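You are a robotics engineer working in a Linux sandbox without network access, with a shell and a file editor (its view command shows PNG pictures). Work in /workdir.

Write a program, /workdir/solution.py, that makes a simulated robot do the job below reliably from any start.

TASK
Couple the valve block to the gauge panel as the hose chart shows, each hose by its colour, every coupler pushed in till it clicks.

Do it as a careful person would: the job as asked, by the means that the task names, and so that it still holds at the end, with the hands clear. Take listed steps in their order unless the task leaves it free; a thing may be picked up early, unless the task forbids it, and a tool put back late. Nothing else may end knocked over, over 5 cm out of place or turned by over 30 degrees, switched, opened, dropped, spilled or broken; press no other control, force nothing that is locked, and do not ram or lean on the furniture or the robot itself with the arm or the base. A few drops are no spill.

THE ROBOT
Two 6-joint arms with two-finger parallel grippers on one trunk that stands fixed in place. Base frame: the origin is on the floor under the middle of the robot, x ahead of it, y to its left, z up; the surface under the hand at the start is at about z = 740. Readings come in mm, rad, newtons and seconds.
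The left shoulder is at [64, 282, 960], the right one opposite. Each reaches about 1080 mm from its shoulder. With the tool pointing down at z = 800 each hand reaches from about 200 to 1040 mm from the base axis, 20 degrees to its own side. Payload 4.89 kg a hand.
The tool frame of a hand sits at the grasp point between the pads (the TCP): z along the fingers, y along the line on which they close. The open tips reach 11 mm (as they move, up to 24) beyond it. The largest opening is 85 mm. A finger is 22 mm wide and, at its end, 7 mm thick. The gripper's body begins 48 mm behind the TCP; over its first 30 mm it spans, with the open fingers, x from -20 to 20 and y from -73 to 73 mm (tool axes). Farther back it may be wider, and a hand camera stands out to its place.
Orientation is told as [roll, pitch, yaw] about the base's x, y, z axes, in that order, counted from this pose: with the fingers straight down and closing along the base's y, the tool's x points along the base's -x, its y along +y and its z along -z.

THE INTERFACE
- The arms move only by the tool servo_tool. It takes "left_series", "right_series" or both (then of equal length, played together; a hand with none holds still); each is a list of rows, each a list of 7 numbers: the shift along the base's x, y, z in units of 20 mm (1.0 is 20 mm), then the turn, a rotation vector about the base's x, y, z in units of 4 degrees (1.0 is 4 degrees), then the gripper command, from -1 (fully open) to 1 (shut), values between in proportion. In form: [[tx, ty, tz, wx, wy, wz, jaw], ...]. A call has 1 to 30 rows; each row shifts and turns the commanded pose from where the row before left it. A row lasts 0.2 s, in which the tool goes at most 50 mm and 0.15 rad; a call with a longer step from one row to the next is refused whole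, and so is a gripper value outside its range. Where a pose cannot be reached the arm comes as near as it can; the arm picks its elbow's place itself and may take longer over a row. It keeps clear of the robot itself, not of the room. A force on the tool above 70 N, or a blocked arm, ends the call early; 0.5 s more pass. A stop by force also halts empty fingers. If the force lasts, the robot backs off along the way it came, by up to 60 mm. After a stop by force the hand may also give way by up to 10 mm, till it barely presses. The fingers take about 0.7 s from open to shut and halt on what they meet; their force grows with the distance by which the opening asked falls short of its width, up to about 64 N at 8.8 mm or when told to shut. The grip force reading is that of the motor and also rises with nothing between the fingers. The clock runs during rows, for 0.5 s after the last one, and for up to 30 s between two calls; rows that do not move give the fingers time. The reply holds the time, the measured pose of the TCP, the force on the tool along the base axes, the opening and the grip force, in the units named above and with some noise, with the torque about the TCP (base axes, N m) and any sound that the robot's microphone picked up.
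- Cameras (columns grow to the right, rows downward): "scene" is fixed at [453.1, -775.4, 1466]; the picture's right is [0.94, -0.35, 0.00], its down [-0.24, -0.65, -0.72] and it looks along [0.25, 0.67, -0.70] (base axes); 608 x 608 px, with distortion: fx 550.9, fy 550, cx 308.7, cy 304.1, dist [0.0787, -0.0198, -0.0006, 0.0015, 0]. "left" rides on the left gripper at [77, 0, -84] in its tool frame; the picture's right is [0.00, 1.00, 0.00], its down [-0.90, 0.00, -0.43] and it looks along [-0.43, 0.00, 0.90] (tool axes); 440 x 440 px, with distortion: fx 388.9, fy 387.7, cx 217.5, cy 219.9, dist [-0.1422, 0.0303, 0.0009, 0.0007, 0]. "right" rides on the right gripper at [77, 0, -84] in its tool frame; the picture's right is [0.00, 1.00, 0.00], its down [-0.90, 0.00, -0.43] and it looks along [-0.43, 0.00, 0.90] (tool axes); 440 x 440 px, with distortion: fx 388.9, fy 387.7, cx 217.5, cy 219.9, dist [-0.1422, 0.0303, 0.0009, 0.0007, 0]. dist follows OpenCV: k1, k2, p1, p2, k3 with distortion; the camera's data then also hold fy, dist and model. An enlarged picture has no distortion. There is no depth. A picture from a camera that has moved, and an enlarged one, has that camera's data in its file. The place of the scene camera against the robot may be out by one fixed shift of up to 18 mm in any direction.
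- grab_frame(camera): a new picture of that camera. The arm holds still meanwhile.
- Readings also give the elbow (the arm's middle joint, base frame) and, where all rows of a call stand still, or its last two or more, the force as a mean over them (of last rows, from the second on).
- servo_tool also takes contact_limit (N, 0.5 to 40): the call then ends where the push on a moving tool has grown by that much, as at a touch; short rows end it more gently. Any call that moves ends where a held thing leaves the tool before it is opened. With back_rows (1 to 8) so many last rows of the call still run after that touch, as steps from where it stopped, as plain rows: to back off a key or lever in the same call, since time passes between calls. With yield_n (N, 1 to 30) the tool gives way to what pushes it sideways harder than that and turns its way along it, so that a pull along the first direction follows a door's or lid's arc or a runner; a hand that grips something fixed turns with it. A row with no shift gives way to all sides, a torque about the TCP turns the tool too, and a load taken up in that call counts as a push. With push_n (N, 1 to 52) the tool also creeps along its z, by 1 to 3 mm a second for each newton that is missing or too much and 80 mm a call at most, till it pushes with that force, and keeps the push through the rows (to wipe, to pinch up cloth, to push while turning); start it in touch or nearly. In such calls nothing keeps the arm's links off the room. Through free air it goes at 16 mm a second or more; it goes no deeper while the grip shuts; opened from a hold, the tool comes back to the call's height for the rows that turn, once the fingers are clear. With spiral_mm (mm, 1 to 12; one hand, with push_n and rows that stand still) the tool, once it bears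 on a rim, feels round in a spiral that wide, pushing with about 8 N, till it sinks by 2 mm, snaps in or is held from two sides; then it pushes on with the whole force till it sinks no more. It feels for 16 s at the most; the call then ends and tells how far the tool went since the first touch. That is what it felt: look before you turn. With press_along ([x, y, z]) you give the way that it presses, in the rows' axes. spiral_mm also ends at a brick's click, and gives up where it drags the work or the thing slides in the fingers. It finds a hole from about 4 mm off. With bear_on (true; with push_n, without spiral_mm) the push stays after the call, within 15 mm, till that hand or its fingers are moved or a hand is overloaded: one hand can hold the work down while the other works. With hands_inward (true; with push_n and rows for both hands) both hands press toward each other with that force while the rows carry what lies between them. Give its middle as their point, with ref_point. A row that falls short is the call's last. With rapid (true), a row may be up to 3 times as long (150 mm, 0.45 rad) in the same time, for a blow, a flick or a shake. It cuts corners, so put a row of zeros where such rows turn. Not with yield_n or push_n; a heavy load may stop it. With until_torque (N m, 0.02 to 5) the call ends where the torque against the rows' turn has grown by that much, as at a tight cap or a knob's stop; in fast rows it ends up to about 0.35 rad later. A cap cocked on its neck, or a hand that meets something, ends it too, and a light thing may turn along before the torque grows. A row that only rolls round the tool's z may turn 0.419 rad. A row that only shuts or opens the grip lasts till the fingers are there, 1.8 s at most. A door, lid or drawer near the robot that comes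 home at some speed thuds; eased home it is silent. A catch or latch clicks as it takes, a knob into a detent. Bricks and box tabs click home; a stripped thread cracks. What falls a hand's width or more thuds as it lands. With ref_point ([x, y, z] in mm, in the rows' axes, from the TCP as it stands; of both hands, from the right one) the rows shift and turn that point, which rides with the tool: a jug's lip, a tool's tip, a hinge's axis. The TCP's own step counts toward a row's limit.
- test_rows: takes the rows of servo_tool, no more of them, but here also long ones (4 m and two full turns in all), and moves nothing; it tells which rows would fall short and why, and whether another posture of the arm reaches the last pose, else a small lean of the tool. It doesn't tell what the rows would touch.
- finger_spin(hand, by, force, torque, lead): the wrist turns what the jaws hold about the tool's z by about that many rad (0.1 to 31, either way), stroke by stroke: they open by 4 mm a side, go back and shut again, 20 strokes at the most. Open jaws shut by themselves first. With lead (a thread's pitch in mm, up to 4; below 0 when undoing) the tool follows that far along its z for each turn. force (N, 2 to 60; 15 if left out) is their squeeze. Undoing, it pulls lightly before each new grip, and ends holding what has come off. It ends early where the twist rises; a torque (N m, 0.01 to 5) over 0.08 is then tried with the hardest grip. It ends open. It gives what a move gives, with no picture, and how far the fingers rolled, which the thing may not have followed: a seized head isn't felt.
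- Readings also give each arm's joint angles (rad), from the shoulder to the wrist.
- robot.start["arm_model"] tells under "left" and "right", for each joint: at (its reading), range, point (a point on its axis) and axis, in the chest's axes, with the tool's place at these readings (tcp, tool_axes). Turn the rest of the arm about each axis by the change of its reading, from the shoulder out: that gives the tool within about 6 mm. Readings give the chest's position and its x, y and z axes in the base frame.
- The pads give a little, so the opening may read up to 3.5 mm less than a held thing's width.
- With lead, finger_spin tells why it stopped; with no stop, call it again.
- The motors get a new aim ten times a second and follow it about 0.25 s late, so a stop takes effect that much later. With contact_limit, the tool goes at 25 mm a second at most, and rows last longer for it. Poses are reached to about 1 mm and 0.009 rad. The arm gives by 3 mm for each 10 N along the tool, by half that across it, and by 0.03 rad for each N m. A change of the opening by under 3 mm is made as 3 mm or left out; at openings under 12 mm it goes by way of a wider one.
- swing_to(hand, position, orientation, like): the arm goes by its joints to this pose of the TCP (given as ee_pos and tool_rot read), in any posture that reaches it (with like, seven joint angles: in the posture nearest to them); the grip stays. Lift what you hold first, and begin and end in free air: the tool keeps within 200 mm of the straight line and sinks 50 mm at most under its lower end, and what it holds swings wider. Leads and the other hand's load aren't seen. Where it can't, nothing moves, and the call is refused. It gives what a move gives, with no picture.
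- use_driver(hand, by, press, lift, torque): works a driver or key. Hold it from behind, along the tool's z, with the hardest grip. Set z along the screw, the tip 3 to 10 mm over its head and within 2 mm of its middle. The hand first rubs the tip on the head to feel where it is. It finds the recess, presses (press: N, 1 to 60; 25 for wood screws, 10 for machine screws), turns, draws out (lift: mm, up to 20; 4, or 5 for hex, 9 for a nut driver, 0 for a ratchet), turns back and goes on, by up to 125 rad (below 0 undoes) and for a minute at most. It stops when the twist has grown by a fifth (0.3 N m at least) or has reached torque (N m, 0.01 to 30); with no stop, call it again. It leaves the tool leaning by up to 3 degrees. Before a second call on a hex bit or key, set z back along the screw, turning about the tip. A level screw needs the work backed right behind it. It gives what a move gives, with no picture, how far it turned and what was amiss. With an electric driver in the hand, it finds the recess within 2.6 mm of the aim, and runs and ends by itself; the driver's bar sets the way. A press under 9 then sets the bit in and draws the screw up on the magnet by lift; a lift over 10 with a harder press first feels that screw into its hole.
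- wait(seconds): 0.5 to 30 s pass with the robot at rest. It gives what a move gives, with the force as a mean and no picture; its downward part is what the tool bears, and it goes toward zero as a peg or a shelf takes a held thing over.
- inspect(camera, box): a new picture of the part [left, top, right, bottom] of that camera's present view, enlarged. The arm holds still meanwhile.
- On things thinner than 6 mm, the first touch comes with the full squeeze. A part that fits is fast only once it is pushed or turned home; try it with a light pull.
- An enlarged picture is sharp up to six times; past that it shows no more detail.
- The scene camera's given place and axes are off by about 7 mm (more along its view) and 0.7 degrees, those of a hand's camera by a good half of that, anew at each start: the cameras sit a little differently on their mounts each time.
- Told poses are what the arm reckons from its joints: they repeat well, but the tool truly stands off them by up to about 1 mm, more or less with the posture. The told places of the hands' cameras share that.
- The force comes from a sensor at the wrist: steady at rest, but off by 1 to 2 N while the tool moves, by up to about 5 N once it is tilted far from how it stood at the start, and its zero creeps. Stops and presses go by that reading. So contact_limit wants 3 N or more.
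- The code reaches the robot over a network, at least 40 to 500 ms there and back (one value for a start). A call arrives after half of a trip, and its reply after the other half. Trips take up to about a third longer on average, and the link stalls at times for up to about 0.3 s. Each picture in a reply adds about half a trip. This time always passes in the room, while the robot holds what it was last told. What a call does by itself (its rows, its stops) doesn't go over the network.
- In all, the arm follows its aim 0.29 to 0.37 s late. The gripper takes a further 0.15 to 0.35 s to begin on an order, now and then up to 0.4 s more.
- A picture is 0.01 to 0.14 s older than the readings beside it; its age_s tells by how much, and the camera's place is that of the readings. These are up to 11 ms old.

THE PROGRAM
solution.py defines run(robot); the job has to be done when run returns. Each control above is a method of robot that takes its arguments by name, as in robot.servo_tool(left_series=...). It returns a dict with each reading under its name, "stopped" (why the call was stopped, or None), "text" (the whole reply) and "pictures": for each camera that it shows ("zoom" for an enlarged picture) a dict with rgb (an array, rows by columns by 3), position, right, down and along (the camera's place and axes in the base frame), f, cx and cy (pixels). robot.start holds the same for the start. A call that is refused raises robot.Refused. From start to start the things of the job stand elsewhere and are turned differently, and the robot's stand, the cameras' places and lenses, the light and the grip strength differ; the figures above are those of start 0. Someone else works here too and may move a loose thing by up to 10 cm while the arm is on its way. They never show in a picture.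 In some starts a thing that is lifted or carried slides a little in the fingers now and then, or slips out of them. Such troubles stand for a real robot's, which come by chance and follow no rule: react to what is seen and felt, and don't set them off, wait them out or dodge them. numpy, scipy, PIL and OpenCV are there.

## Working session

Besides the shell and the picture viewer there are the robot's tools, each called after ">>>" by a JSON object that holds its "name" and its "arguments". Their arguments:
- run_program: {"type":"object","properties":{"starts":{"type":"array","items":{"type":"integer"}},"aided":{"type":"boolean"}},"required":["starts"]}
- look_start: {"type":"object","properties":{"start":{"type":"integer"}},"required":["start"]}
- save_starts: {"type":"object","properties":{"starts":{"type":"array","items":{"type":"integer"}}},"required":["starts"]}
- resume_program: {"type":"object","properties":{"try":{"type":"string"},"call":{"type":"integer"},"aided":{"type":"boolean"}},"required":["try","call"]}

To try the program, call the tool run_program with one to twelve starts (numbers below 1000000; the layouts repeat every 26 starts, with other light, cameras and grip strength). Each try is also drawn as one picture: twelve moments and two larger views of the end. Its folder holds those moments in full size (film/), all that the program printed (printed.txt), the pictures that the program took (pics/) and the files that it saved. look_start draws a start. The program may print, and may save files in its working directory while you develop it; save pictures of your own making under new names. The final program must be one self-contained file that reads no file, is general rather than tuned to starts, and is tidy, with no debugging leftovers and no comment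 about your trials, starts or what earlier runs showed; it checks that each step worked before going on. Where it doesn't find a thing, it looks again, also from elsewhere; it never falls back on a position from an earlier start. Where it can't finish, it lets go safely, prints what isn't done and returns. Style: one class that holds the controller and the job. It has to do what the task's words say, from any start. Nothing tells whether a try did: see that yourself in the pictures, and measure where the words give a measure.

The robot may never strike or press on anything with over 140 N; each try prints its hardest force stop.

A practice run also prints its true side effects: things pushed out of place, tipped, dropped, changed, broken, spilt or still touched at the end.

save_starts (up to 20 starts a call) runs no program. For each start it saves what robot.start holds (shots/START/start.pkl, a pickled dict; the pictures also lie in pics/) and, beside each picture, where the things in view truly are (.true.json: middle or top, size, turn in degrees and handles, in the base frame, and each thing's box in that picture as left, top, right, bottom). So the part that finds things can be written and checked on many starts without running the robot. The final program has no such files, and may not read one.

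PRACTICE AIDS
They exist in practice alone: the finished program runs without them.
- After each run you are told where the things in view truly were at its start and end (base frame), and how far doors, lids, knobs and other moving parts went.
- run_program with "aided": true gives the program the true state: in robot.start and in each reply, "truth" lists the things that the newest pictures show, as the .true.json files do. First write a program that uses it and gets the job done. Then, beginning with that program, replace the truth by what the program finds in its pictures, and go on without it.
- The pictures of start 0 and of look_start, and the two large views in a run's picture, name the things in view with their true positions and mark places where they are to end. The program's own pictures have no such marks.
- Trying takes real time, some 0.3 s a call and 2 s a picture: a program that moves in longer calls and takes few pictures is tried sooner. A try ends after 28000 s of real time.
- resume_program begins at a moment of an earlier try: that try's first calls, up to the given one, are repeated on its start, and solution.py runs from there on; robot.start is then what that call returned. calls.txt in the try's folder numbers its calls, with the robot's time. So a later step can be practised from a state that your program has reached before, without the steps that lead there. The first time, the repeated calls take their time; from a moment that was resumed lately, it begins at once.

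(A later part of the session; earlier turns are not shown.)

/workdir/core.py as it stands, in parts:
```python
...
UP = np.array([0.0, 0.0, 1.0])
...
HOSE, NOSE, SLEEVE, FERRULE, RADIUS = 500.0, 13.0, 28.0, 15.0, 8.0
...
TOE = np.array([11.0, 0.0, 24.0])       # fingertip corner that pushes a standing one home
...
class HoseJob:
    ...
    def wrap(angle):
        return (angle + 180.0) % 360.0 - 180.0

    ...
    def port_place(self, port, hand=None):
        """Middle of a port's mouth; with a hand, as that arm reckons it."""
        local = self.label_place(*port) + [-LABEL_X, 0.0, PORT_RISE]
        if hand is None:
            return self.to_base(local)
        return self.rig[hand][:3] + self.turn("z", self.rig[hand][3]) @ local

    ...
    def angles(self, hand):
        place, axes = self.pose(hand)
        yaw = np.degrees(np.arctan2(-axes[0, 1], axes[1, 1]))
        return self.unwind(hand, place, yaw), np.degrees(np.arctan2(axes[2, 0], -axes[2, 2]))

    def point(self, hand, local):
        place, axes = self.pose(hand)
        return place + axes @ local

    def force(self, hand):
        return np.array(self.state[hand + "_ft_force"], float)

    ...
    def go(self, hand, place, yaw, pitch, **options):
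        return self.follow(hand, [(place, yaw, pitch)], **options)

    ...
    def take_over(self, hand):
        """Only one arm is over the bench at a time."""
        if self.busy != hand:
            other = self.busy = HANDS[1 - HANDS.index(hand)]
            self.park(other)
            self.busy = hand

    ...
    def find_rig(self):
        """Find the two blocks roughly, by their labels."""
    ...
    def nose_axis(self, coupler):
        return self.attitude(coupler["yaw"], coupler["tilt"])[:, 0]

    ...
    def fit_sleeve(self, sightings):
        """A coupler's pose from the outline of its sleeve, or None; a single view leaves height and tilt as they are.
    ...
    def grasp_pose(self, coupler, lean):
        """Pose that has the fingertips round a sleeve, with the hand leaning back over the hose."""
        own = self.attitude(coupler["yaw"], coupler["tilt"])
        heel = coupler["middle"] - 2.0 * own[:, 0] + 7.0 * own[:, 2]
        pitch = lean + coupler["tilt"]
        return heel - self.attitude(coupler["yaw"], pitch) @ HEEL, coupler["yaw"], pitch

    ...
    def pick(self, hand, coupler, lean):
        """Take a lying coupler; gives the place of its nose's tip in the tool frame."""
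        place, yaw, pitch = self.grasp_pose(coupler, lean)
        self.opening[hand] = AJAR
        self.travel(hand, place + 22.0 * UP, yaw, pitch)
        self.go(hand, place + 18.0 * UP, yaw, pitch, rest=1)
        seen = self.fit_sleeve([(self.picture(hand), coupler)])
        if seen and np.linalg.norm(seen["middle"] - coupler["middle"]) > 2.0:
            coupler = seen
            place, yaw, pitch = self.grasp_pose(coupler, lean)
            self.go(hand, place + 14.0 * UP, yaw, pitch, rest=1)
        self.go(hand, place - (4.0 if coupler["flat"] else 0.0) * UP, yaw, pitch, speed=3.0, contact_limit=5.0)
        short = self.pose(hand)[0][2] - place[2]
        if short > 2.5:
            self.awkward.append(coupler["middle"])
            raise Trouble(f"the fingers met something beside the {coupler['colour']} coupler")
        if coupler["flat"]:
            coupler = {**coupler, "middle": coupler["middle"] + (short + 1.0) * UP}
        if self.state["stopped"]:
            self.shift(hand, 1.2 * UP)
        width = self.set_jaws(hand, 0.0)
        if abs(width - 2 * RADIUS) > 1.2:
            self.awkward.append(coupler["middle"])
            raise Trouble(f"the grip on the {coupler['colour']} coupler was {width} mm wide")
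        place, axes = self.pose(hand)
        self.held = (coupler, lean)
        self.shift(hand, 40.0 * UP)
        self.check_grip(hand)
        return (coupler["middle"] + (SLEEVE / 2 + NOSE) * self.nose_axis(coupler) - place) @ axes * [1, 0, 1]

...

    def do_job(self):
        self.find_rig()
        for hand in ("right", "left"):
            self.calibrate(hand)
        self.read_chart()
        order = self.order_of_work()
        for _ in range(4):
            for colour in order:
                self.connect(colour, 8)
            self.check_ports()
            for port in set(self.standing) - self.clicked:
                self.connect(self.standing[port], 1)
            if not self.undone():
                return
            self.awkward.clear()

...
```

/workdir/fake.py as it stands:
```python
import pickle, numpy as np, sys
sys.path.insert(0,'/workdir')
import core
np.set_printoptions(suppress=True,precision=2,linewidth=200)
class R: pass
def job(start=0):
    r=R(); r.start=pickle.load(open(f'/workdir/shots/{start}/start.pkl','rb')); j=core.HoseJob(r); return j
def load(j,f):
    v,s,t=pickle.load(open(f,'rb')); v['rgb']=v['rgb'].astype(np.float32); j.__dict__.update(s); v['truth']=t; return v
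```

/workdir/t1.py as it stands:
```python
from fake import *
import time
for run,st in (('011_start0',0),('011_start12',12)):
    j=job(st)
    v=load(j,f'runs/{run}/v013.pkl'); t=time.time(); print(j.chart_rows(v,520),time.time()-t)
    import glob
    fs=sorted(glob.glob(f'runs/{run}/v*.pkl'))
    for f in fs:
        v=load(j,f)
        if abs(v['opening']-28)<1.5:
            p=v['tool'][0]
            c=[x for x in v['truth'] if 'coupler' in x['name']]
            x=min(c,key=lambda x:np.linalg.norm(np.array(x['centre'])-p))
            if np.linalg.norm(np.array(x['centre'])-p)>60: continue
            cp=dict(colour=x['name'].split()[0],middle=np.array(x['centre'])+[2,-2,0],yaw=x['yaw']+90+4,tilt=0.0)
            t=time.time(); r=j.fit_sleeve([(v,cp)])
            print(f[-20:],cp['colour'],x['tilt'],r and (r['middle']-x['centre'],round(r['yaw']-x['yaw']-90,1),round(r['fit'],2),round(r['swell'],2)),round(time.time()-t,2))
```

```bash
cd /workdir && python t1.py | head -40
```

```text
[['blue', 'green', 'red', 'orange', 'yellow', 'black'], ['red', 'blue', 'yellow', 'green', 'black', 'orange']] 0.04733848571777344
/011_start0/v020.pkl yellow 90 (array([-3.48,  1.1 ,  0.  ]), np.float64(-0.1), np.float64(0.71), np.float64(-0.05)) 0.04
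/011_start0/v040.pkl black 90 (array([-2.72,  0.54,  0.  ]), np.float64(0.0), np.float64(0.91), np.float64(-0.39)) 0.03
/011_start0/v111.pkl orange 90 (array([-2.72, -0.38,  0.  ]), np.float64(-0.4), np.float64(0.71), np.float64(-0.08)) 0.04
/011_start0/v131.pkl red 90 (array([-1.99, -0.11,  0.  ]), np.float64(-0.1), np.float64(0.93), np.float64(-0.36)) 0.04
/011_start0/v141.pkl red 90 (array([-1.47, -2.93,  0.  ]), np.float64(-0.8), np.float64(0.76), np.float64(-0.32)) 0.04
/011_start0/v151.pkl green 90 (array([-3.9 , -0.61,  0.  ]), np.float64(-0.2), np.float64(0.72), np.float64(-0.88)) 0.04
/011_start0/v161.pkl green 80 (array([-0.41, -3.02,  0.  ]), np.float64(-11.1), np.float64(0.77), np.float64(-0.88)) 0.04
[['blue', 'green', 'red', 'orange', 'yellow', 'black'], ['red', 'blue', 'yellow', 'green', 'black', 'orange']] 0.0471041202545166
011_start12/v020.pkl yellow 90 (array([-1.53, -1.03,  0.  ]), np.float64(0.1), np.float64(0.92), np.float64(-0.08)) 0.04
011_start12/v028.pkl yellow 90 (array([-2.02, -0.71,  0.  ]), np.float64(0.3), np.float64(0.99), np.float64(0.04)) 0.03
011_start12/v037.pkl yellow 90 (array([-1.81,  0.39,  0.  ]), np.float64(0.5), np.float64(1.0), np.float64(0.08)) 0.03
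011_start12/v097.pkl blue 90 (array([-2.13, -1.03,  0.  ]), np.float64(-0.2), np.float64(0.97), np.float64(-0.33)) 0.03
011_start12/v106.pkl blue 90 (array([-2.12, -0.53,  0.  ]), np.float64(0.0), np.float64(0.98), np.float64(-0.23)) 0.03
011_start12/v142.pkl orange 90 (array([-1.52, -0.37,  0.  ]), np.float64(0.3), np.float64(0.99), np.float64(-0.14)) 0.03
011_start12/v150.pkl orange 90 (array([-1.57,  0.01,  0.  ]), np.float64(0.1), np.float64(1.01), np.float64(0.03)) 0.03
011_start12/v163.pkl red 90 (array([-1.15,  0.03,  0.  ]), np.float64(-0.2), np.float64(0.81), np.float64(-0.33)) 0.04
011_start12/v172.pkl red 90 (array([-0.87, -1.02,  0.  ]), np.float64(0.3), np.float64(0.99), np.float64(-0.34)) 0.03
011_start12/v192.pkl green 90 (array([-0.34,  0.69,  0.  ]), np.float64(1.1), np.float64(0.87), np.float64(-0.68)) 0.03
011_start12/v200.pkl green 90 (array([-0.89,  1.4 ,  0.  ]), np.float64(-0.1), np.float64(0.96), np.float64(-0.66)) 0.03
011_start12/v210.pkl green 81 None 0.04
```

```bash
cd /workdir && python - <<'E'
s=open('core.py').read()
old=s[s.index("        seen = self.fit_sleeve([(self.picture(hand), coupler)])"):s.index("        self.go(hand, place - (4.0 if coupler")]
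new='''        seen, axis = self.fit_sleeve([(self.picture(hand), coupler)]), self.nose_axis(coupler)
        moved = seen["middle"] - coupler["middle"] if seen else np.zeros(3)
        moved -= axis * np.clip(moved @ axis, -1.0, 4.0)    # the shaded rear of the sleeve makes it seem further on
        if np.linalg.norm(moved) > 1.5:
            coupler = {**seen, "middle": coupler["middle"] + moved}
            place, yaw, pitch = self.grasp_pose(coupler, lean)
            self.go(hand, place + 14.0 * UP, yaw, pitch, rest=1)
'''
s=s.replace(old,new)
s=s.replace('''    def do_job(self):
        self.find_rig()''','''    def do_job(self):
        self.take_over("right")
        self.find_rig()''')
open('core.py','w').write(s)
E
cat > dev.py <<'E'


import pickle, time, traceback
def brief(o):
    if isinstance(o,np.ndarray): return str(np.round(o,1)) if o.size<12 else 'arr'
    if isinstance(o,dict): return '{'+' '.join(brief(v) for k,v in o.items())+'}' if len(o)<9 else 'dict'
    if isinstance(o,(list,tuple)): return '('+' '.join(brief(v) for v in o[:8])+')'
    if isinstance(o,(float,np.floating)): return '%.1f'%o if abs(o)>2 else '%.2f'%o
    return str(o)
class Dev(HoseJob):
    n=0; calls=0; depth=0; verbose=False
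    def log(self,*a): print('%6.1f c%d v%d'%(self.state['time_s'],self.calls,self.n),'  '*self.depth,*[brief(x) for x in a],flush=True)
    def note(self,r):
        self.calls+=1
        if r.get('heard'): self.log('HEARD',r['heard'])
        if r.get('truth'): self.truth=r['truth']
        return super().note(r)
    def dump(self,v,name):
        pickle.dump((v,{k:getattr(self,k) for k in 'origin rig_axes rig mount tint standing clicked chart side awkward busy held'.split()},self.state.get('truth')),open(name,'wb'))
    def picture(self,*a,**k):
        v=super().picture(*a,**k)
        self.dump({**v,'rgb':v['rgb'].astype(np.uint8)},f'v{self.n:03d}.pkl'); self.n+=1
        return v
    def play(self,hand,rows,**o):
        ok=super().play(hand,rows,**o)
        if (not ok and 'as much as was asked' not in self.state['text']) or 'spiral_mm' in o: self.log('!!',str([l[:220] for l in self.state['text'].split('\n') if not l.startswith(('left_','right_','chest','time_s','left joints','right joints'))]))
        if self.verbose: self.log('.',self.point(hand,self.verbose[0])-self.verbose[1],np.array(self.angles(hand)),self.force(hand),self.state[hand+'_width'])
        return ok
    def scene(self): self.note(self.robot.grab_frame(camera='scene'))
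    def enter_bore(self,hand,nose,mouth):
        self.verbose=(nose,mouth)
        try: return super().enter_bore(hand,nose,mouth)
        finally: self.verbose=False
    def press_home(self,hand,port,*a):
        self.verbose=(TOE,self.port_place(port,hand))
        try: return super().press_home(hand,port,*a)
        finally: self.verbose=False
    def pick(self,hand,coupler,lean):
        r=super().pick(hand,coupler,lean)
        self.log('picked: bench',self.held[0]['middle'][2]-RADIUS,'rig z',self.rig[hand][2],'moved',self.held[0]['middle']-coupler['middle'],'w',self.state[hand+'_width'])
        return r
    def examine(self,c):
        r=super().examine(c)
        t=[x for x in self.state.get('truth') or [] if x['name']==c['colour']+' coupler']
        if t and r:
            x=min(t,key=lambda x:np.linalg.norm(np.array(x['centre'])-r['middle'])); self.log('err',r['middle']-x['centre'],self.wrap(r['yaw']-x['yaw']-90),x['tilt'])
        return r
    def work_on(self,colour,port):
        self.dump(None,f's{self.calls:04d}.pkl')
        try: return super().work_on(colour,port)
        finally: self.scene()
    def calibrate(self,hand):
        super().calibrate(hand); self.log(hand,self.rig[hand],self.mount[hand],self.tint[hand])
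    def check_ports(self):
        before=set(self.clicked); super().check_ports(); self.log('doubtful',str(before-self.clicked))
def traced(name):
    f=getattr(Dev,name)
    def g(self,*a,**k):
        t=time.process_time(); self.log('>',name,*[x for x in a if not (isinstance(x,np.ndarray) and x.size>12)]) if name in LOUD else None; self.depth+=1
        try: r=f(self,*a,**k)
        finally: self.depth-=1
        if r is not None or name not in LOUD: self.log('<',name,r,'cpu',time.process_time()-t)
        return r
    setattr(Dev,name,g)
LOUD='work_on pick lay plug press_home fetch let_go sweep_mouth press_again'.split()
for _n in LOUD+'chart_rows order_of_work examine staging_way enter_bore held_sideways choose_pinch'.split(): traced(_n)
def run(robot):
    np.set_printoptions(suppress=True,precision=2,linewidth=200)
    j=Dev(robot); t=time.time()
    try: j.run()
    except Exception: print(traceback.format_exc())
    j.scene(); j.log('END real',time.time()-t)
E
cat core.py dev.py > solution.py; python -c "import solution"
```

```text
(no output)
```

>>> {"name": "run_program", "arguments": {"starts": [0,2,3,5,9,12], "aided": true}}

```text
start 0: the program ran to its end; ended at 3626 s after 1890 calls; force stops 2, the hardest at 72 N; side effects: none; picture: runs/016_start0/film.png
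truly, at the start (base frame, mm): red test hose middle [862.0, -336.0, 743.0]; red coupler middle [711.0, -310.0, 748.0], turned -92.0 degrees; red coupler middle [710.0, -350.0, 748.0], turned -92.0 degrees; blue test hose middle [831.0, 292.0, 745.0]; blue coupler middle [730.0, 408.0, 748.0], turned -126.0 degrees; blue coupler middle [705.0, 377.0, 748.0], turned -132.0 degrees; yellow test hose middle [770.0, 177.0, 743.0]; yellow coupler middle [619.0, 203.0, 748.0], turned -92.0 degrees; yellow coupler middle [616.0, 163.0, 748.0], turned -92.0 degrees; green test hose middle [743.0, -470.0, 743.0]; green coupler middle [590.0, -459.0, 748.0], turned -86.0 degrees; green coupler middle [592.0, -499.0, 748.0], turned -86.0 degrees; black test hose middle [861.0, 318.0, 745.0]; black coupler middle [708.0, 322.0, 748.0], turned -86.0 degrees; black coupler middle [714.0, 284.0, 748.0], turned -90.0 degrees; orange test hose middle [740.0, -259.0, 743.0]
truly, at the end (base frame, mm): red test hose middle [789.0, -60.0, 848.0]; red coupler middle [836.0, -3.0, 805.0], turned -126.0 degrees; red coupler middle [699.0, 85.0, 812.0], turned -91.0 degrees; blue test hose middle [752.0, 129.0, 863.0]; blue coupler middle [836.0, 104.0, 804.0], turned -118.0 degrees; blue coupler middle [698.0, 39.0, 812.0], turned 135.0 degrees; yellow test hose middle [816.0, -1.0, 813.0]; yellow coupler middle [836.0, -111.0, 804.0], turned -87.0 degrees; yellow coupler middle [697.0, -7.0, 813.0], turned -86.0 degrees; green test hose middle [827.0, -63.0, 902.0]; green coupler middle [836.0, 51.0, 804.0], turned -74.0 degrees; green coupler middle [699.0, -53.0, 813.0], turned -134.0 degrees; black test hose middle [837.0, 18.0, 859.0]; black coupler middle [854.0, 123.0, 791.0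], turned 121.0 degrees; black coupler middle [836.0, -164.0, 804.0], turned 88.0 degrees; orange test hose middle [821.0, -155.0, 846.0]
truly, parts that move: parts scale tare button slides from 0 (shut) to 2 (open) mm: -0 at the start, -0 to -0 on the way, -0 at the end
0 c1605 v522        . [-0.5  0.3 28.7] [ -0.3 -40.6] [ 1.   1.7 17. ] 9.2
3098.2 c1606 v522        . [-0.1  0.4 28.9] [ -0.2 -39.8] [-1.3  1.9  2.3] 9.2
3100.3 c1607 v522        . [-0.   0.4 27.9] [ -0.2 -39.8] [-0.1  0.3 -0.7] 26.0
3102.1 c1608 v522        . [-32.8   0.1  50.6] [ -0.2 -39.8] [ 0.8  1.2 -1. ] 26.0
3103.9 c1609 v522        . [-77.3   0.5 104. ] [  0.2 -40. ] [ 0.4  0.9 -1.1] 26.0
3103.9 c1610 v522  > work_on black (1 5)
3129.5 c1621 v527    > fetch black
3152.6 c1638 v535      < choose_pinch ((right [ 536.8 -216.   765.5] 86.6 0.00) [-0.1 -1.  -0.2] 439.3 25.2) cpu 0.00
black hose, port 6: the fingers missed the black hose
3169.6 c1643 v535  > let_go
3173.9 c1645 v535  > work_on black (1 5)
3200.2 c1657 v540    > fetch black
3222.5 c1674 v548      < choose_pinch ((right [ 536.3 -233.5  764.7] 93.2 0.00) [ 0.1 -0.9  0.3] 592.0 41.4) cpu 0.00
black hose, port 6: the fingers missed the black hose
3240.2 c1679 v548  > let_go
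3244.5 c1681 v548  > work_on black (1 5)
3268.5 c1693 v553    > fetch black
3292.8 c1710 v561      < choose_pinch ((left [536.1  28.6 842.1] -92.8 0.00) [0.  0.9 0.3] 332.4 293.5) cpu 0.00
black hose, port 6: the fingers missed the black hose
3303.8 c1714 v561  > let_go
3307.8 c1716 v561  > work_on black (1 5)
3331.6 c1727 v566    > fetch black
3353.9 c1744 v574      < choose_pinch ((right [ 535.7 -223.1  786.8] 79.7 0.00) [ 0.1  0.8 -0.6] 574.8 50.4) cpu 0.00
black hose, port 6: the fingers missed the black hose
3371.2 c1749 v574  > let_go
3375.4 c1751 v574  > work_on black (1 5)
3401.6 c1763 v579    > fetch black
3425.1 c1780 v587      < choose_pinch ((left [536.    1.8 838.7] 262.2 0.00) [-0.1 -0.7 -0.7] 340.0 304.7) cpu 0.00
black hose, port 6: the fingers missed the black hose
3437.6 c1784 v587  > let_go
3441.9 c1786 v587  > work_on black (1 5)
3464.7 c1797 v592    > fetch black
3488.1 c1814 v600      < choose_pinch ((right [ 536.2 -217.3  801. ] -96.3 0.00) [0.1 0.7 0.7] 572.6 27.4) cpu 0.00
black hose, port 6: the fingers missed the black hose
3504.4 c1819 v600  > let_go
3508.7 c1821 v600  > work_on black (1 5)
3534.9 c1833 v605    > fetch black
black hose, port 6: the black hose cannot be pinched anywhere
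3557.6 c1851 v613  > let_go
3563.5 c1853 v613  > work_on black (1 5)
3586.7 c1864 v618    > fetch black
black hose, port 6: the black hose cannot be pinched anywhere
3609.2 c1882 v626  > let_go
3621.3 c1888 v628  doubtful set()
Not done: black hose to port 6, black hose to port R
3625.2 c1890 v628  END real 4136.3

start 2: the program ran to its end; ended at 95 s after 44 calls; force stops 0; side effects: none; picture: runs/016_start2/film.png
truly, at the start (base frame, mm): red test hose middle [802.0, -351.0, 743.0]; red coupler middle [652.0, -320.0, 748.0], turned -94.0 degrees; red coupler middle [649.0, -360.0, 748.0], turned -94.0 degrees; blue test hose middle [947.0, 301.0, 743.0]; blue coupler middle [796.0, 329.0, 748.0], turned -93.0 degrees; blue coupler middle [794.0, 289.0, 748.0], turned -93.0 degrees; yellow test hose middle [796.0, 146.0, 744.0]; yellow coupler middle [664.0, 147.0, 748.0], turned -113.0 degrees; yellow coupler middle [648.0, 110.0, 748.0], turned -113.0 degrees; green test hose middle [937.0, -402.0, 743.0]; green coupler middle [791.0, -453.0, 748.0], turned -59.0 degrees; green coupler middle [811.0, -488.0, 748.0], turned -59.0 degrees; black test hose middle [805.0, 313.0, 745.0]; black coupler middle [656.0, 342.0, 748.0], turned -91.0 degrees; black coupler middle [655.0, 302.0, 748.0], turned -91.0 degrees; orange test hose middle [794.0, -261.0, 743.0]
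truly, at the end (base frame, mm): red test hose middle [802.0, -351.0, 743.0]; red coupler middle [652.0, -320.0, 748.0], turned -94.0 degrees; red coupler middle [649.0, -360.0, 748.0], turned -94.0 degrees; blue test hose middle [947.0, 301.0, 743.0]; yellow test hose middle [796.0, 146.0, 744.0]; green test hose middle [937.0, -402.0, 743.0]; green coupler middle [791.0, -453.0, 748.0], turned -59.0 degrees; green coupler middle [811.0, -488.0, 748.0], turned -59.0 degrees; black test hose middle [805.0, 313.0, 745.0]; orange test hose middle [794.0, -261.0, 743.0]; orange coupler middle [663.0, -182.0, 748.0], turned -114.0 degrees; orange coupler middle [647.0, -219.0, 748.0], turned -114.0 degrees; parts scale tare button middle [726.0, 790.0, 864.0], slid to -0.0 (shut 0.0, open 2.0)
truly, parts that move: parts scale tare button slides from 0 (shut) to 2 (open) mm: -0 at the start, -0 to -0 on the way, -0 at the end
  27.2 c15 v7  right [747.6 -30.2 740.9  -0.2] [ 0.7  1.8  9.7  0.4 -0.3 -0.3] [0.9 1.  1. ]
  56.9 c28 v13  left [748.2 -31.5 740.9  -0.1] [-2.   1.3  8.8 -0.1 -0.3  0.5] [1. 1. 1.]
  61.6 c30 v14  < chart_rows None cpu 0.05
  70.9 c33 v15  < chart_rows None cpu 0.04
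  79.9 c36 v16  < chart_rows None cpu 0.04
  82.6 c38 v17  < chart_rows None cpu 0.04
  85.3 c40 v18  < chart_rows None cpu 0.05
Stopped: the hose chart could not be read
  85.3 c40 v18  > let_go
Not done: all hoses
  94.0 c44 v18  END real 64.3

start 3: the program ran to its end; ended at 2942 s after 1764 calls; force stops 0; side effects: none; picture: runs/016_start3/film.png
truly, at the start (base frame, mm): red test hose middle [855.0, -369.0, 743.0]; red coupler middle [722.0, -294.0, 748.0], turned -112.0 degrees; red coupler middle [707.0, -331.0, 748.0], turned -112.0 degrees; blue test hose middle [849.0, 541.0, 743.0]; blue coupler middle [712.0, 474.0, 748.0], turned -56.0 degrees; blue coupler middle [734.0, 441.0, 748.0], turned -56.0 degrees; yellow test hose middle [790.0, 298.0, 743.0]; yellow coupler middle [648.0, 240.0, 748.0], turned -60.0 degrees; yellow coupler middle [668.0, 205.0, 748.0], turned -60.0 degrees; green test hose middle [793.0, -472.0, 743.0]; green coupler middle [654.0, -406.0, 748.0], turned -108.0 degrees; green coupler middle [642.0, -445.0, 748.0], turned -108.0 degrees; black test hose middle [750.0, 403.0, 743.0]; black coupler middle [597.0, 392.0, 748.0], turned -79.0 degrees; black coupler middle [605.0, 353.0, 748.0], turned -79.0 degrees; orange test hose middle [805.0, -221.0, 743.0]
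truly, at the end (base frame, mm): red test hose middle [792.0, 150.0, 877.0]; red coupler middle [836.0, 47.0, 805.0], turned -118.0 degrees; red coupler middle [698.0, 135.0, 813.0], turned -89.0 degrees; blue test hose middle [805.0, 49.0, 893.0]; blue coupler middle [699.0, 89.0, 812.0], turned 179.0 degrees; blue coupler middle [836.0, 154.0, 804.0], turned -123.0 degrees; yellow test hose middle [823.0, 51.0, 859.0]; yellow coupler middle [836.0, -61.0, 804.0], turned -104.0 degrees; yellow coupler middle [698.0, 43.0, 812.0], turned -95.0 degrees; green test hose middle [810.0, -10.0, 907.0]; green coupler middle [836.0, 101.0, 804.0], turned -91.0 degrees; green coupler middle [698.0, -3.0, 812.0], turned -39.0 degrees; black test hose middle [765.0, 30.0, 872.0]; black coupler middle [596.0, 126.0, 754.0], turned -75.0 degrees; black coupler middle [836.0, -115.0, 805.0], turned -88.0 degrees; orange test hose middle [776.0, 33.0, 880.0]
 < examine None cpu 0.67
2581.0 c1541 v536    > fetch black
2601.0 c1558 v544      < choose_pinch ((left [849.8 218.3 771.8] 351.5 -40.0) [ 0.7 -0.1 -0.7] 354.4 186.6) cpu 0.00
black hose, port R: the fingers missed the black hose
2612.2 c1563 v544  > let_go
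2615.6 c1565 v544  > work_on black (0 4)
2635.5 c1575 v550    < examine None cpu 0.60
2648.2 c1582 v553    > fetch black
2669.8 c1599 v561      < choose_pinch ((left [856.  218.5 774.2] 25.3 -20.0) [ 0.7  0.3 -0.7] 356.7 184.3) cpu 0.00
black hose, port R: the fingers missed the black hose
2681.7 c1604 v561  > let_go
2684.8 c1606 v561  > work_on black (0 4)
2697.7 c1616 v567    < examine None cpu 0.52
2709.7 c1623 v570    > fetch black
2727.9 c1640 v578      < choose_pinch ((left [845.7 219.9 780. ] -64.9 0.00) [-0.4  0.8 -0.5] 351.7 189.3) cpu 0.00
2769.7 c1652 v578  > work_on black (0 4)
2789.6 c1663 v583    > fetch black
black hose, port R: the black hose cannot be pinched anywhere
2809.2 c1681 v591  > let_go
2813.7 c1683 v591  > work_on black (0 4)
2832.6 c1694 v596    > fetch black
2852.7 c1711 v604      < choose_pinch ((left [817.3 197.7 814.9] 355.7 -20.0) [ 0.8 -0.1 -0.5] 312.8 228.2) cpu 0.00
black hose, port R: the fingers missed the black hose
2864.5 c1715 v604  > let_go
2867.9 c1717 v604  > work_on black (0 4)
2887.0 c1727 v610      err [ 0.1  2.1 -3.5] 21.1 49
2887.0 c1727 v610    < examine {black [865.1 239.1 757.5] -16.4 -47.9 1.02 0.63 -0.34 False} cpu 0.57
2887.0 c1727 v610    < staging_way (left 20 {black [588.1 140.7 748.9] 0.00 -100.0 1.02 0.63 -0.34 False}) cpu 0.27
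2887.0 c1727 v610    > pick left {black [865.1 239.1 757.5] -16.4 -47.9 1.02 0.63 -0.34 False} 20
2897.0 c1733 v611      picked: bench 749.5 rig z 741.3 moved [0. 0. 0.] w 16.8
2897.0 c1733 v611    < pick [18.4 -0.  27.8] cpu 0.05
2897.0 c1733 v611    > lay left {black [588.1 140.7 748.9] 0.00 -100.0 1.02 0.63 -0.34 False} 20
2908.2 c1739 v611  > work_on black (0 4)
2920.4 c1749 v617      err [  1.4   3.  -10.1] -40.4 70
2920.4 c1749 v617    < examine {black [597.4 129.  743.9] 24.2 -25.4 1.16 0.61 0.70 False} cpu 0.63
2920.4 c1749 v617    < staging_way (left 0 {black [588.1 140.7 748.9] 0.00 -100.0 1.16 0.61 0.70 False}) cpu 0.30
2920.4 c1749 v617    > pick left {black [597.4 129.  743.9] 24.2 -25.4 1.16 0.61 0.70 False} 0
black hose, port R: the fingers met something beside the black coupler
2927.6 c1754 v618  > let_go
2937.6 c1762 v621  doubtful set()
Not done: black hose to port R
2941.8 c1764 v621  END real 3589.2

start 5: the program ran to its end; ended at 5370 s after 3016 calls; force stops 0; side effects: th green a on the floor; th green b on the floor; picture: runs/016_start5/film.png
truly, at the start (base frame, mm): red test hose middle [854.0, -459.0, 745.0]; red coupler middle [740.0, -351.0, 748.0], turned -129.0 degrees; red coupler middle [725.0, -388.0, 748.0], turned -129.0 degrees; blue test hose middle [852.0, 302.0, 747.0]; blue coupler middle [746.0, 412.0, 748.0], turned -133.0 degrees; blue coupler middle [722.0, 380.0, 748.0], turned -129.0 degrees; yellow test hose middle [796.0, 256.0, 746.0]; yellow coupler middle [652.0, 207.0, 748.0], turned -64.0 degrees; yellow coupler middle [669.0, 171.0, 748.0], turned -64.0 degrees; green test hose middle [797.0, -431.0, 744.0]; green coupler middle [645.0, -442.0, 748.0], turned -78.0 degrees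; green coupler middle [652.0, -483.0, 748.0], turned -80.0 degrees; black test hose middle [812.0, 357.0, 743.0]; black coupler middle [661.0, 326.0, 748.0], turned -72.0 degrees; black coupler middle [675.0, 289.0, 748.0], turned -72.0 degrees; orange test hose middle [907.0, -298.0, 743.0]
truly, at the end (base frame, mm): red test hose middle [793.0, -63.0, 842.0]; red coupler middle [836.0, -4.0, 805.0], turned -77.0 degrees; red coupler middle [699.0, 84.0, 813.0], turned -57.0 degrees; blue test hose middle [790.0, 92.0, 843.0]; blue coupler middle [836.0, 104.0, 804.0], turned -93.0 degrees; blue coupler middle [698.0, 39.0, 812.0], turned -75.0 degrees; yellow test hose middle [789.0, 19.0, 852.0]; yellow coupler middle [698.0, -7.0, 812.0], turned 175.0 degrees; yellow coupler middle [836.0, -111.0, 804.0], turned 53.0 degrees; green test hose middle [269.0, -406.0, 5.0]; green coupler middle [410.0, -430.0, 8.0], turned -103.0 degrees; green coupler middle [427.0, -396.0, 8.0], turned -86.0 degrees; black test hose middle [806.0, -65.0, 917.0]; black coupler middle [698.0, -99.0, 812.0], turned -47.0 degrees; black coupler middle [836.0, -165.0, 804.0], turned -100.0 degrees; orange test hose middle [799.0, -157.0, 851.0]
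c2768 v994  > work_on green (1 1)
4987.7 c2779 v999    > fetch green
green hose, port 2: the green hose was not found
5010.4 c2797 v1007  > let_go
5015.6 c2799 v1007  > work_on green (1 1)
5037.2 c2810 v1012    > fetch green
green hose, port 2: the green hose was not found
5058.6 c2828 v1020  > let_go
5063.7 c2830 v1020  > work_on green (1 1)
5086.6 c2841 v1025    > fetch green
green hose, port 2: the green hose was not found
5109.4 c2859 v1033  > let_go
5114.4 c2861 v1033  > work_on green (1 1)
5138.4 c2872 v1038    > fetch green
green hose, port 2: the green hose was not found
5162.1 c2890 v1046  > let_go
5168.1 c2892 v1046  > work_on green (1 1)
5190.3 c2903 v1051    > fetch green
green hose, port 2: the green hose was not found
5211.8 c2921 v1059  > let_go
5217.8 c2923 v1059  > work_on green (1 1)
5240.2 c2934 v1064    > fetch green
green hose, port 2: the green hose was not found
5264.3 c2952 v1072  > let_go
5269.2 c2954 v1072  > work_on green (1 1)
5290.3 c2965 v1077    > fetch green
green hose, port 2: the green hose was not found
5313.2 c2983 v1085  > let_go
5333.6 c2997 v1091  doubtful {(1, 5)}
5333.6 c2997 v1091  > work_on black (1 5)
5333.6 c2997 v1091    > press_again (1 5)
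5338.9 c2999 v1091      > press_home right (1 5) [ 836.6 -165.7  823. ] 20 -40.0
5340.1 c3000 v1091        . [-30.5 -10.8  59.1] [ 20.3 -39.9] [2.1 2.7 0.3] 25.5
5342.2 c3001 v1091        . [-1.  -0.6 35.7] [ 19.8 -39.8] [ 2.4  2.9 -0.3] 25.5
5344.0 c3002 v1091        . [-1.4  0.2 36.2] [ 19.9 -39.8] [1.8 6.  0.8] 9.1
5346.1 c3003 v1091        . [-1.1  0.  36.1] [ 20.  -41.1] [ 0.1  6.  25.1] 9.1
5348.2 c3004 v1091        . [-1.4 -0.1 35.9] [ 20.1 -41.4] [-1.1  6.6 30.2] 9.1
5350.4 c3005 v1091        . [-0.  -0.2 35.6] [ 20.1 -41.6] [-0.2  5.9 33.3] 9.1
5352.6 c3006 v1091        . [-1.3  0.2 35.1] [ 20.  -41.7] [-1.7  6.1 35.2] 9.1
5354.8 c3007 v1091        . [ 0.   0.3 33.4] [ 20.  -41.9] [-0.1  7.  36.5] 9.1
5356.9 c3008 v1091        . [-0.9  0.3 31.1] [ 20.  -41.8] [-2.2  6.7 37.8] 9.1
5359.1 c3009 v1091        . [-0.4  0.4 29.1] [ 20.  -41.9] [-0.4  6.2 37.8] 9.1
5360.4 c3010 v1091        . [-0.5  0.4 29. ] [ 20.  -40.5] [1.9 6.7 6. ] 9.1
5362.4 c3011 v1091        . [-0.6  0.4 28.9] [ 20.  -40.5] [ 2.4  3.8 -1.6] 25.5
5364.1 c3012 v1091        . [-31.  -11.4  47.5] [ 20.  -39.9] [ 3.1  3.1 -0.3] 25.5
5365.9 c3013 v1091        . [-73.6 -27.1 101.5] [ 20.  -39.9] [ 2.6  3.8 -1.3] 25.5
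Not done: green hose to port 2, green hose to port B
5369.9 c3016 v1091  END real 5967.7

start 9: the program ran to its end; ended at 3986 s after 2417 calls; force stops 10, the hardest at 110 N; side effects: none; picture: runs/016_start9/film.png
truly, at the start (base frame, mm): red test hose middle [918.0, -488.0, 743.0]; red coupler middle [776.0, -430.0, 748.0], turned -105.0 degrees; red coupler middle [766.0, -468.0, 748.0], turned -105.0 degrees; blue test hose middle [948.0, 293.0, 743.0]; blue coupler middle [795.0, 297.0, 748.0], turned -84.0 degrees; blue coupler middle [799.0, 258.0, 748.0], turned -84.0 degrees; yellow test hose middle [892.0, 78.0, 743.0]; yellow coupler middle [747.0, 103.0, 748.0], turned -104.0 degrees; yellow coupler middle [737.0, 64.0, 748.0], turned -104.0 degrees; green test hose middle [806.0, -597.0, 743.0]; green coupler middle [659.0, -555.0, 748.0], turned -98.0 degrees; green coupler middle [653.0, -595.0, 748.0], turned -98.0 degrees; black test hose middle [903.0, 184.0, 743.0]; black coupler middle [750.0, 184.0, 748.0], turned -82.0 degrees; black coupler middle [755.0, 144.0, 748.0], turned -82.0 degrees; orange test hose middle [847.0, -369.0, 743.0]
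truly, at the end (base frame, mm): red test hose middle [783.0, -116.0, 925.0]; red coupler middle [748.0, -16.0, 814.0], turned 124.0 degrees; red coupler middle [885.0, -103.0, 807.0], turned -101.0 degrees; blue test hose middle [940.0, 41.0, 788.0]; blue coupler middle [887.0, 5.0, 805.0], turned -108.0 degrees; blue coupler middle [770.0, 138.0, 748.0], turned 62.0 degrees; yellow test hose middle [894.0, -131.0, 862.0]; yellow coupler middle [886.0, -211.0, 804.0], turned 81.0 degrees; yellow coupler middle [807.0, -231.0, 763.0], turned 140.0 degrees; green test hose middle [860.0, -171.0, 849.0]; green coupler middle [886.0, -49.0, 804.0], turned -72.0 degrees; green coupler middle [748.0, -153.0, 812.0], turned -92.0 degrees; black test hose middle [862.0, -267.0, 852.0]; black coupler middle [886.0, -265.0, 804.0], turned -104.0 degrees; black coupler middle [749.0, -199.0, 813.0], turned 44.0 degrees; orange test hose middle [863.0, -250.0, 857.0]
-26.5 1.30 0.97 -0.18 True} cpu 0.60
3848.8 c2329 v803    < staging_way (left 20 {blue [668.4 190.8 748.9] 0.00 -20.0 1.30 0.97 -0.18 True}) cpu 0.60
3848.8 c2329 v803    > pick left {blue [770.3 136.8 748.9] 0.00 -26.5 1.30 0.97 -0.18 True} 20
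3861.7 c2336 v804      picked: bench 739.4 rig z 740.9 moved [ 0.   0.  -1.5] w 16.1
3861.7 c2336 v804    < pick [18.7  0.  27.6] cpu 0.06
3861.7 c2336 v804    > lay left {blue [668.4 190.8 748.9] 0.00 -20.0 1.30 0.97 -0.18 True} 20
3870.9 c2342 v804  > work_on blue (0 1)
3882.1 c2352 v810      err [-1.7  1.9  0.9] 180.0 90
3882.1 c2352 v810    < examine {blue [769.3 137.9 748.9] 0.00 -27.0 1.30 0.97 -0.16 True} cpu 0.50
3882.1 c2352 v810    < staging_way (left 20 {blue [668.4 190.8 748.9] 0.00 -20.0 1.30 0.97 -0.16 True}) cpu 0.53
3882.1 c2352 v810    > pick left {blue [769.3 137.9 748.9] 0.00 -27.0 1.30 0.97 -0.16 True} 20
3893.6 c2358 v811      picked: bench 739.2 rig z 740.9 moved [ 0.   0.  -1.7] w 16.1
3893.6 c2358 v811    < pick [19.3  0.  27.1] cpu 0.05
3893.6 c2358 v811    > lay left {blue [668.4 190.8 748.9] 0.00 -20.0 1.30 0.97 -0.16 True} 20
3903.1 c2364 v811  > work_on blue (0 1)
3916.1 c2374 v817      err [-2.2  1.2  0.9] 180.0 90
3916.1 c2374 v817    < examine {blue [769.8 135.2 748.9] 0.00 -26.0 1.30 0.97 -0.20 True} cpu 0.59
3916.1 c2374 v817    < staging_way (left 20 {blue [668.4 190.8 748.9] 0.00 -20.0 1.30 0.97 -0.20 True}) cpu 0.54
3916.1 c2374 v817    > pick left {blue [769.8 135.2 748.9] 0.00 -26.0 1.30 0.97 -0.20 True} 20
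3929.0 c2381 v818      picked: bench 739.2 rig z 740.9 moved [ 0.   0.  -1.7] w 16.1
3929.0 c2381 v818    < pick [18.5  0.  27.3] cpu 0.05
3929.0 c2381 v818    > lay left {blue [668.4 190.8 748.9] 0.00 -20.0 1.30 0.97 -0.20 True} 20
3938.2 c2387 v818  > work_on blue (0 1)
3949.4 c2397 v824      err [-2.1  2.   0.9] -179.9 90
3949.4 c2397 v824    < examine {blue [766.9 140.  748.9] 0.00 -27.9 1.30 0.97 -0.18 True} cpu 0.55
3949.4 c2397 v824    < staging_way (left 20 {blue [668.4 190.8 748.9] 0.00 -20.0 1.30 0.97 -0.18 True}) cpu 0.51
3949.4 c2397 v824    > pick left {blue [766.9 140.  748.9] 0.00 -27.9 1.30 0.97 -0.18 True} 20
3961.4 c2403 v825      picked: bench 739.3 rig z 740.9 moved [ 0.   0.  -1.6] w 16.1
3961.4 c2403 v825    < pick [19.  -0.  26.8] cpu 0.05
3961.4 c2403 v825    > lay left {blue [668.4 190.8 748.9] 0.00 -20.0 1.30 0.97 -0.18 True} 20
3980.7 c2415 v828  doubtful set()
Not done: yellow hose to port A, blue hose to port T
3985.5 c2417 v828  END real 4543.1

start 12: the program ran to its end; ended at 2545 s after 1423 calls; force stops 9, the hardest at 131 N; side effects: none; picture: runs/016_start12/film.png
truly, at the start (base frame, mm): red test hose middle [823.0, -417.0, 743.0]; red coupler middle [674.0, -382.0, 748.0], turned -95.0 degrees; red coupler middle [670.0, -422.0, 748.0], turned -95.0 degrees; blue test hose middle [891.0, 343.0, 743.0]; blue coupler middle [742.0, 380.0, 748.0], turned -96.0 degrees; blue coupler middle [738.0, 341.0, 748.0], turned -96.0 degrees; yellow test hose middle [918.0, 184.0, 744.0]; yellow coupler middle [766.0, 181.0, 748.0], turned -83.0 degrees; yellow coupler middle [770.0, 141.0, 748.0], turned -82.0 degrees; green test hose middle [913.0, -540.0, 743.0]; green coupler middle [788.0, -452.0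, 748.0], turned -118.0 degrees; green coupler middle [769.0, -487.0, 748.0], turned -118.0 degrees; black test hose middle [888.0, 245.0, 745.0]; black coupler middle [740.0, 283.0, 748.0], turned -100.0 degrees; black coupler middle [736.0, 251.0, 748.0], turned -98.0 degrees; orange test hose middle [896.0, -310.0, 743.0]
truly, at the end (base frame, mm): red test hose middle [829.0, -109.0, 857.0]; red coupler middle [885.0, -54.0, 804.0], turned -116.0 degrees; red coupler middle [748.0, 34.0, 812.0], turned -94.0 degrees; blue test hose middle [762.0, 91.0, 820.0]; blue coupler middle [797.0, 249.0, 748.0], turned -34.0 degrees; blue coupler middle [885.0, 56.0, 805.0], turned -107.0 degrees; yellow test hose middle [883.0, -43.0, 846.0]; yellow coupler middle [748.0, -57.0, 812.0], turned -90.0 degrees; yellow coupler middle [886.0, -161.0, 805.0], turned -87.0 degrees; green test hose middle [860.0, -194.0, 825.0]; green coupler middle [754.0, -269.0, 748.0], turned -136.0 degrees; green coupler middle [887.0, 2.0, 805.0], turned -101.0 degrees; black test hose middle [913.0, -48.0, 838.0]; black coupler middle [767.0, 101.0, 751.0], turned -123.0 degrees; black coupler middle [887.0, -215.0, 805.0], turned -102.0 degrees; orange test hose middle [855.0, -195.0, 842.0]
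truly, parts that move: parts scale tare button slides from 0 (shut) to 2 (open) mm: -0 at the start, -0 to -0 on the way, -0 at the end
the hardest at 120 N', 'stopped in row 2 (right hand): the force on the tool passed its limit at 107 N (the readings are from after the stop); the commanded pose is now the measured one']
black hose, port R: the right arm was held up on its way
2415.6 c1350 v446  > let_go
2419.4 c1352 v446  > work_on black (0 4)
2420.4 c1353 v446    !! ['stops so far: 5, the hardest at 120 N', 'stopped in row 2 (right hand): the force on the tool passed its limit at 105 N (the readings are from after the stop); the commanded pose is now the measured one']
black hose, port R: the right arm was held up on its way
2420.4 c1354 v446  > let_go
2424.6 c1356 v446  > work_on black (0 4)
2425.6 c1357 v446    !! ['stops so far: 6, the hardest at 120 N', 'stopped in row 2 (right hand): the force on the tool passed its limit at 103 N (the readings are from after the stop); the commanded pose is now the measured one']
black hose, port R: the right arm was held up on its way
2425.6 c1358 v446  > let_go
2429.6 c1360 v446    !! ['stops so far: 7, the hardest at 120 N', 'stopped in row 4 (right hand): the force on the tool passed its limit at 71 N (the readings are from after the stop); the commanded pose is now the measured one']
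2429.6 c1360 v446  > work_on black (0 4)
2429.6 c1361 v446    HEARD thud
2430.8 c1361 v446    !! ['heard: thud', 'stops so far: 8, the hardest at 131 N', 'stopped in row 3 (right hand): the force on the tool passed its limit at 131 N (the readings are from after the stop); the commanded pose is now the measured one']
black hose, port R: the right arm was held up on its way
2430.8 c1362 v446  > let_go
2434.2 c1364 v446  > work_on black (0 4)
2446.6 c1371 v449    < examine None cpu 0.19
2450.3 c1373 v450    < examine None cpu 0.22
2456.8 c1375 v451    < examine None cpu 0.23
2484.9 c1387 v457    < examine None cpu 0.48
2496.8 c1394 v461    < examine None cpu 0.57
2496.8 c1394 v461    > fetch black
2516.0 c1410 v469      < choose_pinch ((left [813.   73.4 784.7] 335.4 0.00) [ 0.9 -0.4  0.3] 904.9 -363.9) cpu 0.00
2535.1 c1419 v469  HEARD pop
2537.4 c1419 v469  !! ['heard: pop', 'stops so far: 9, the hardest at 131 N', 'stopped in row 7 (left hand): the force on the tool passed its limit at 75 N (the readings are from after the stop); the commanded pose is now the measured one']
Stopped: the left arm was held up on its way
2537.4 c1419 v469  > let_go
2540.8 c1422 v469  HEARD thud
Not done: green hose to port B, black hose to port R
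2544.9 c1423 v469  END real 3089.1
```

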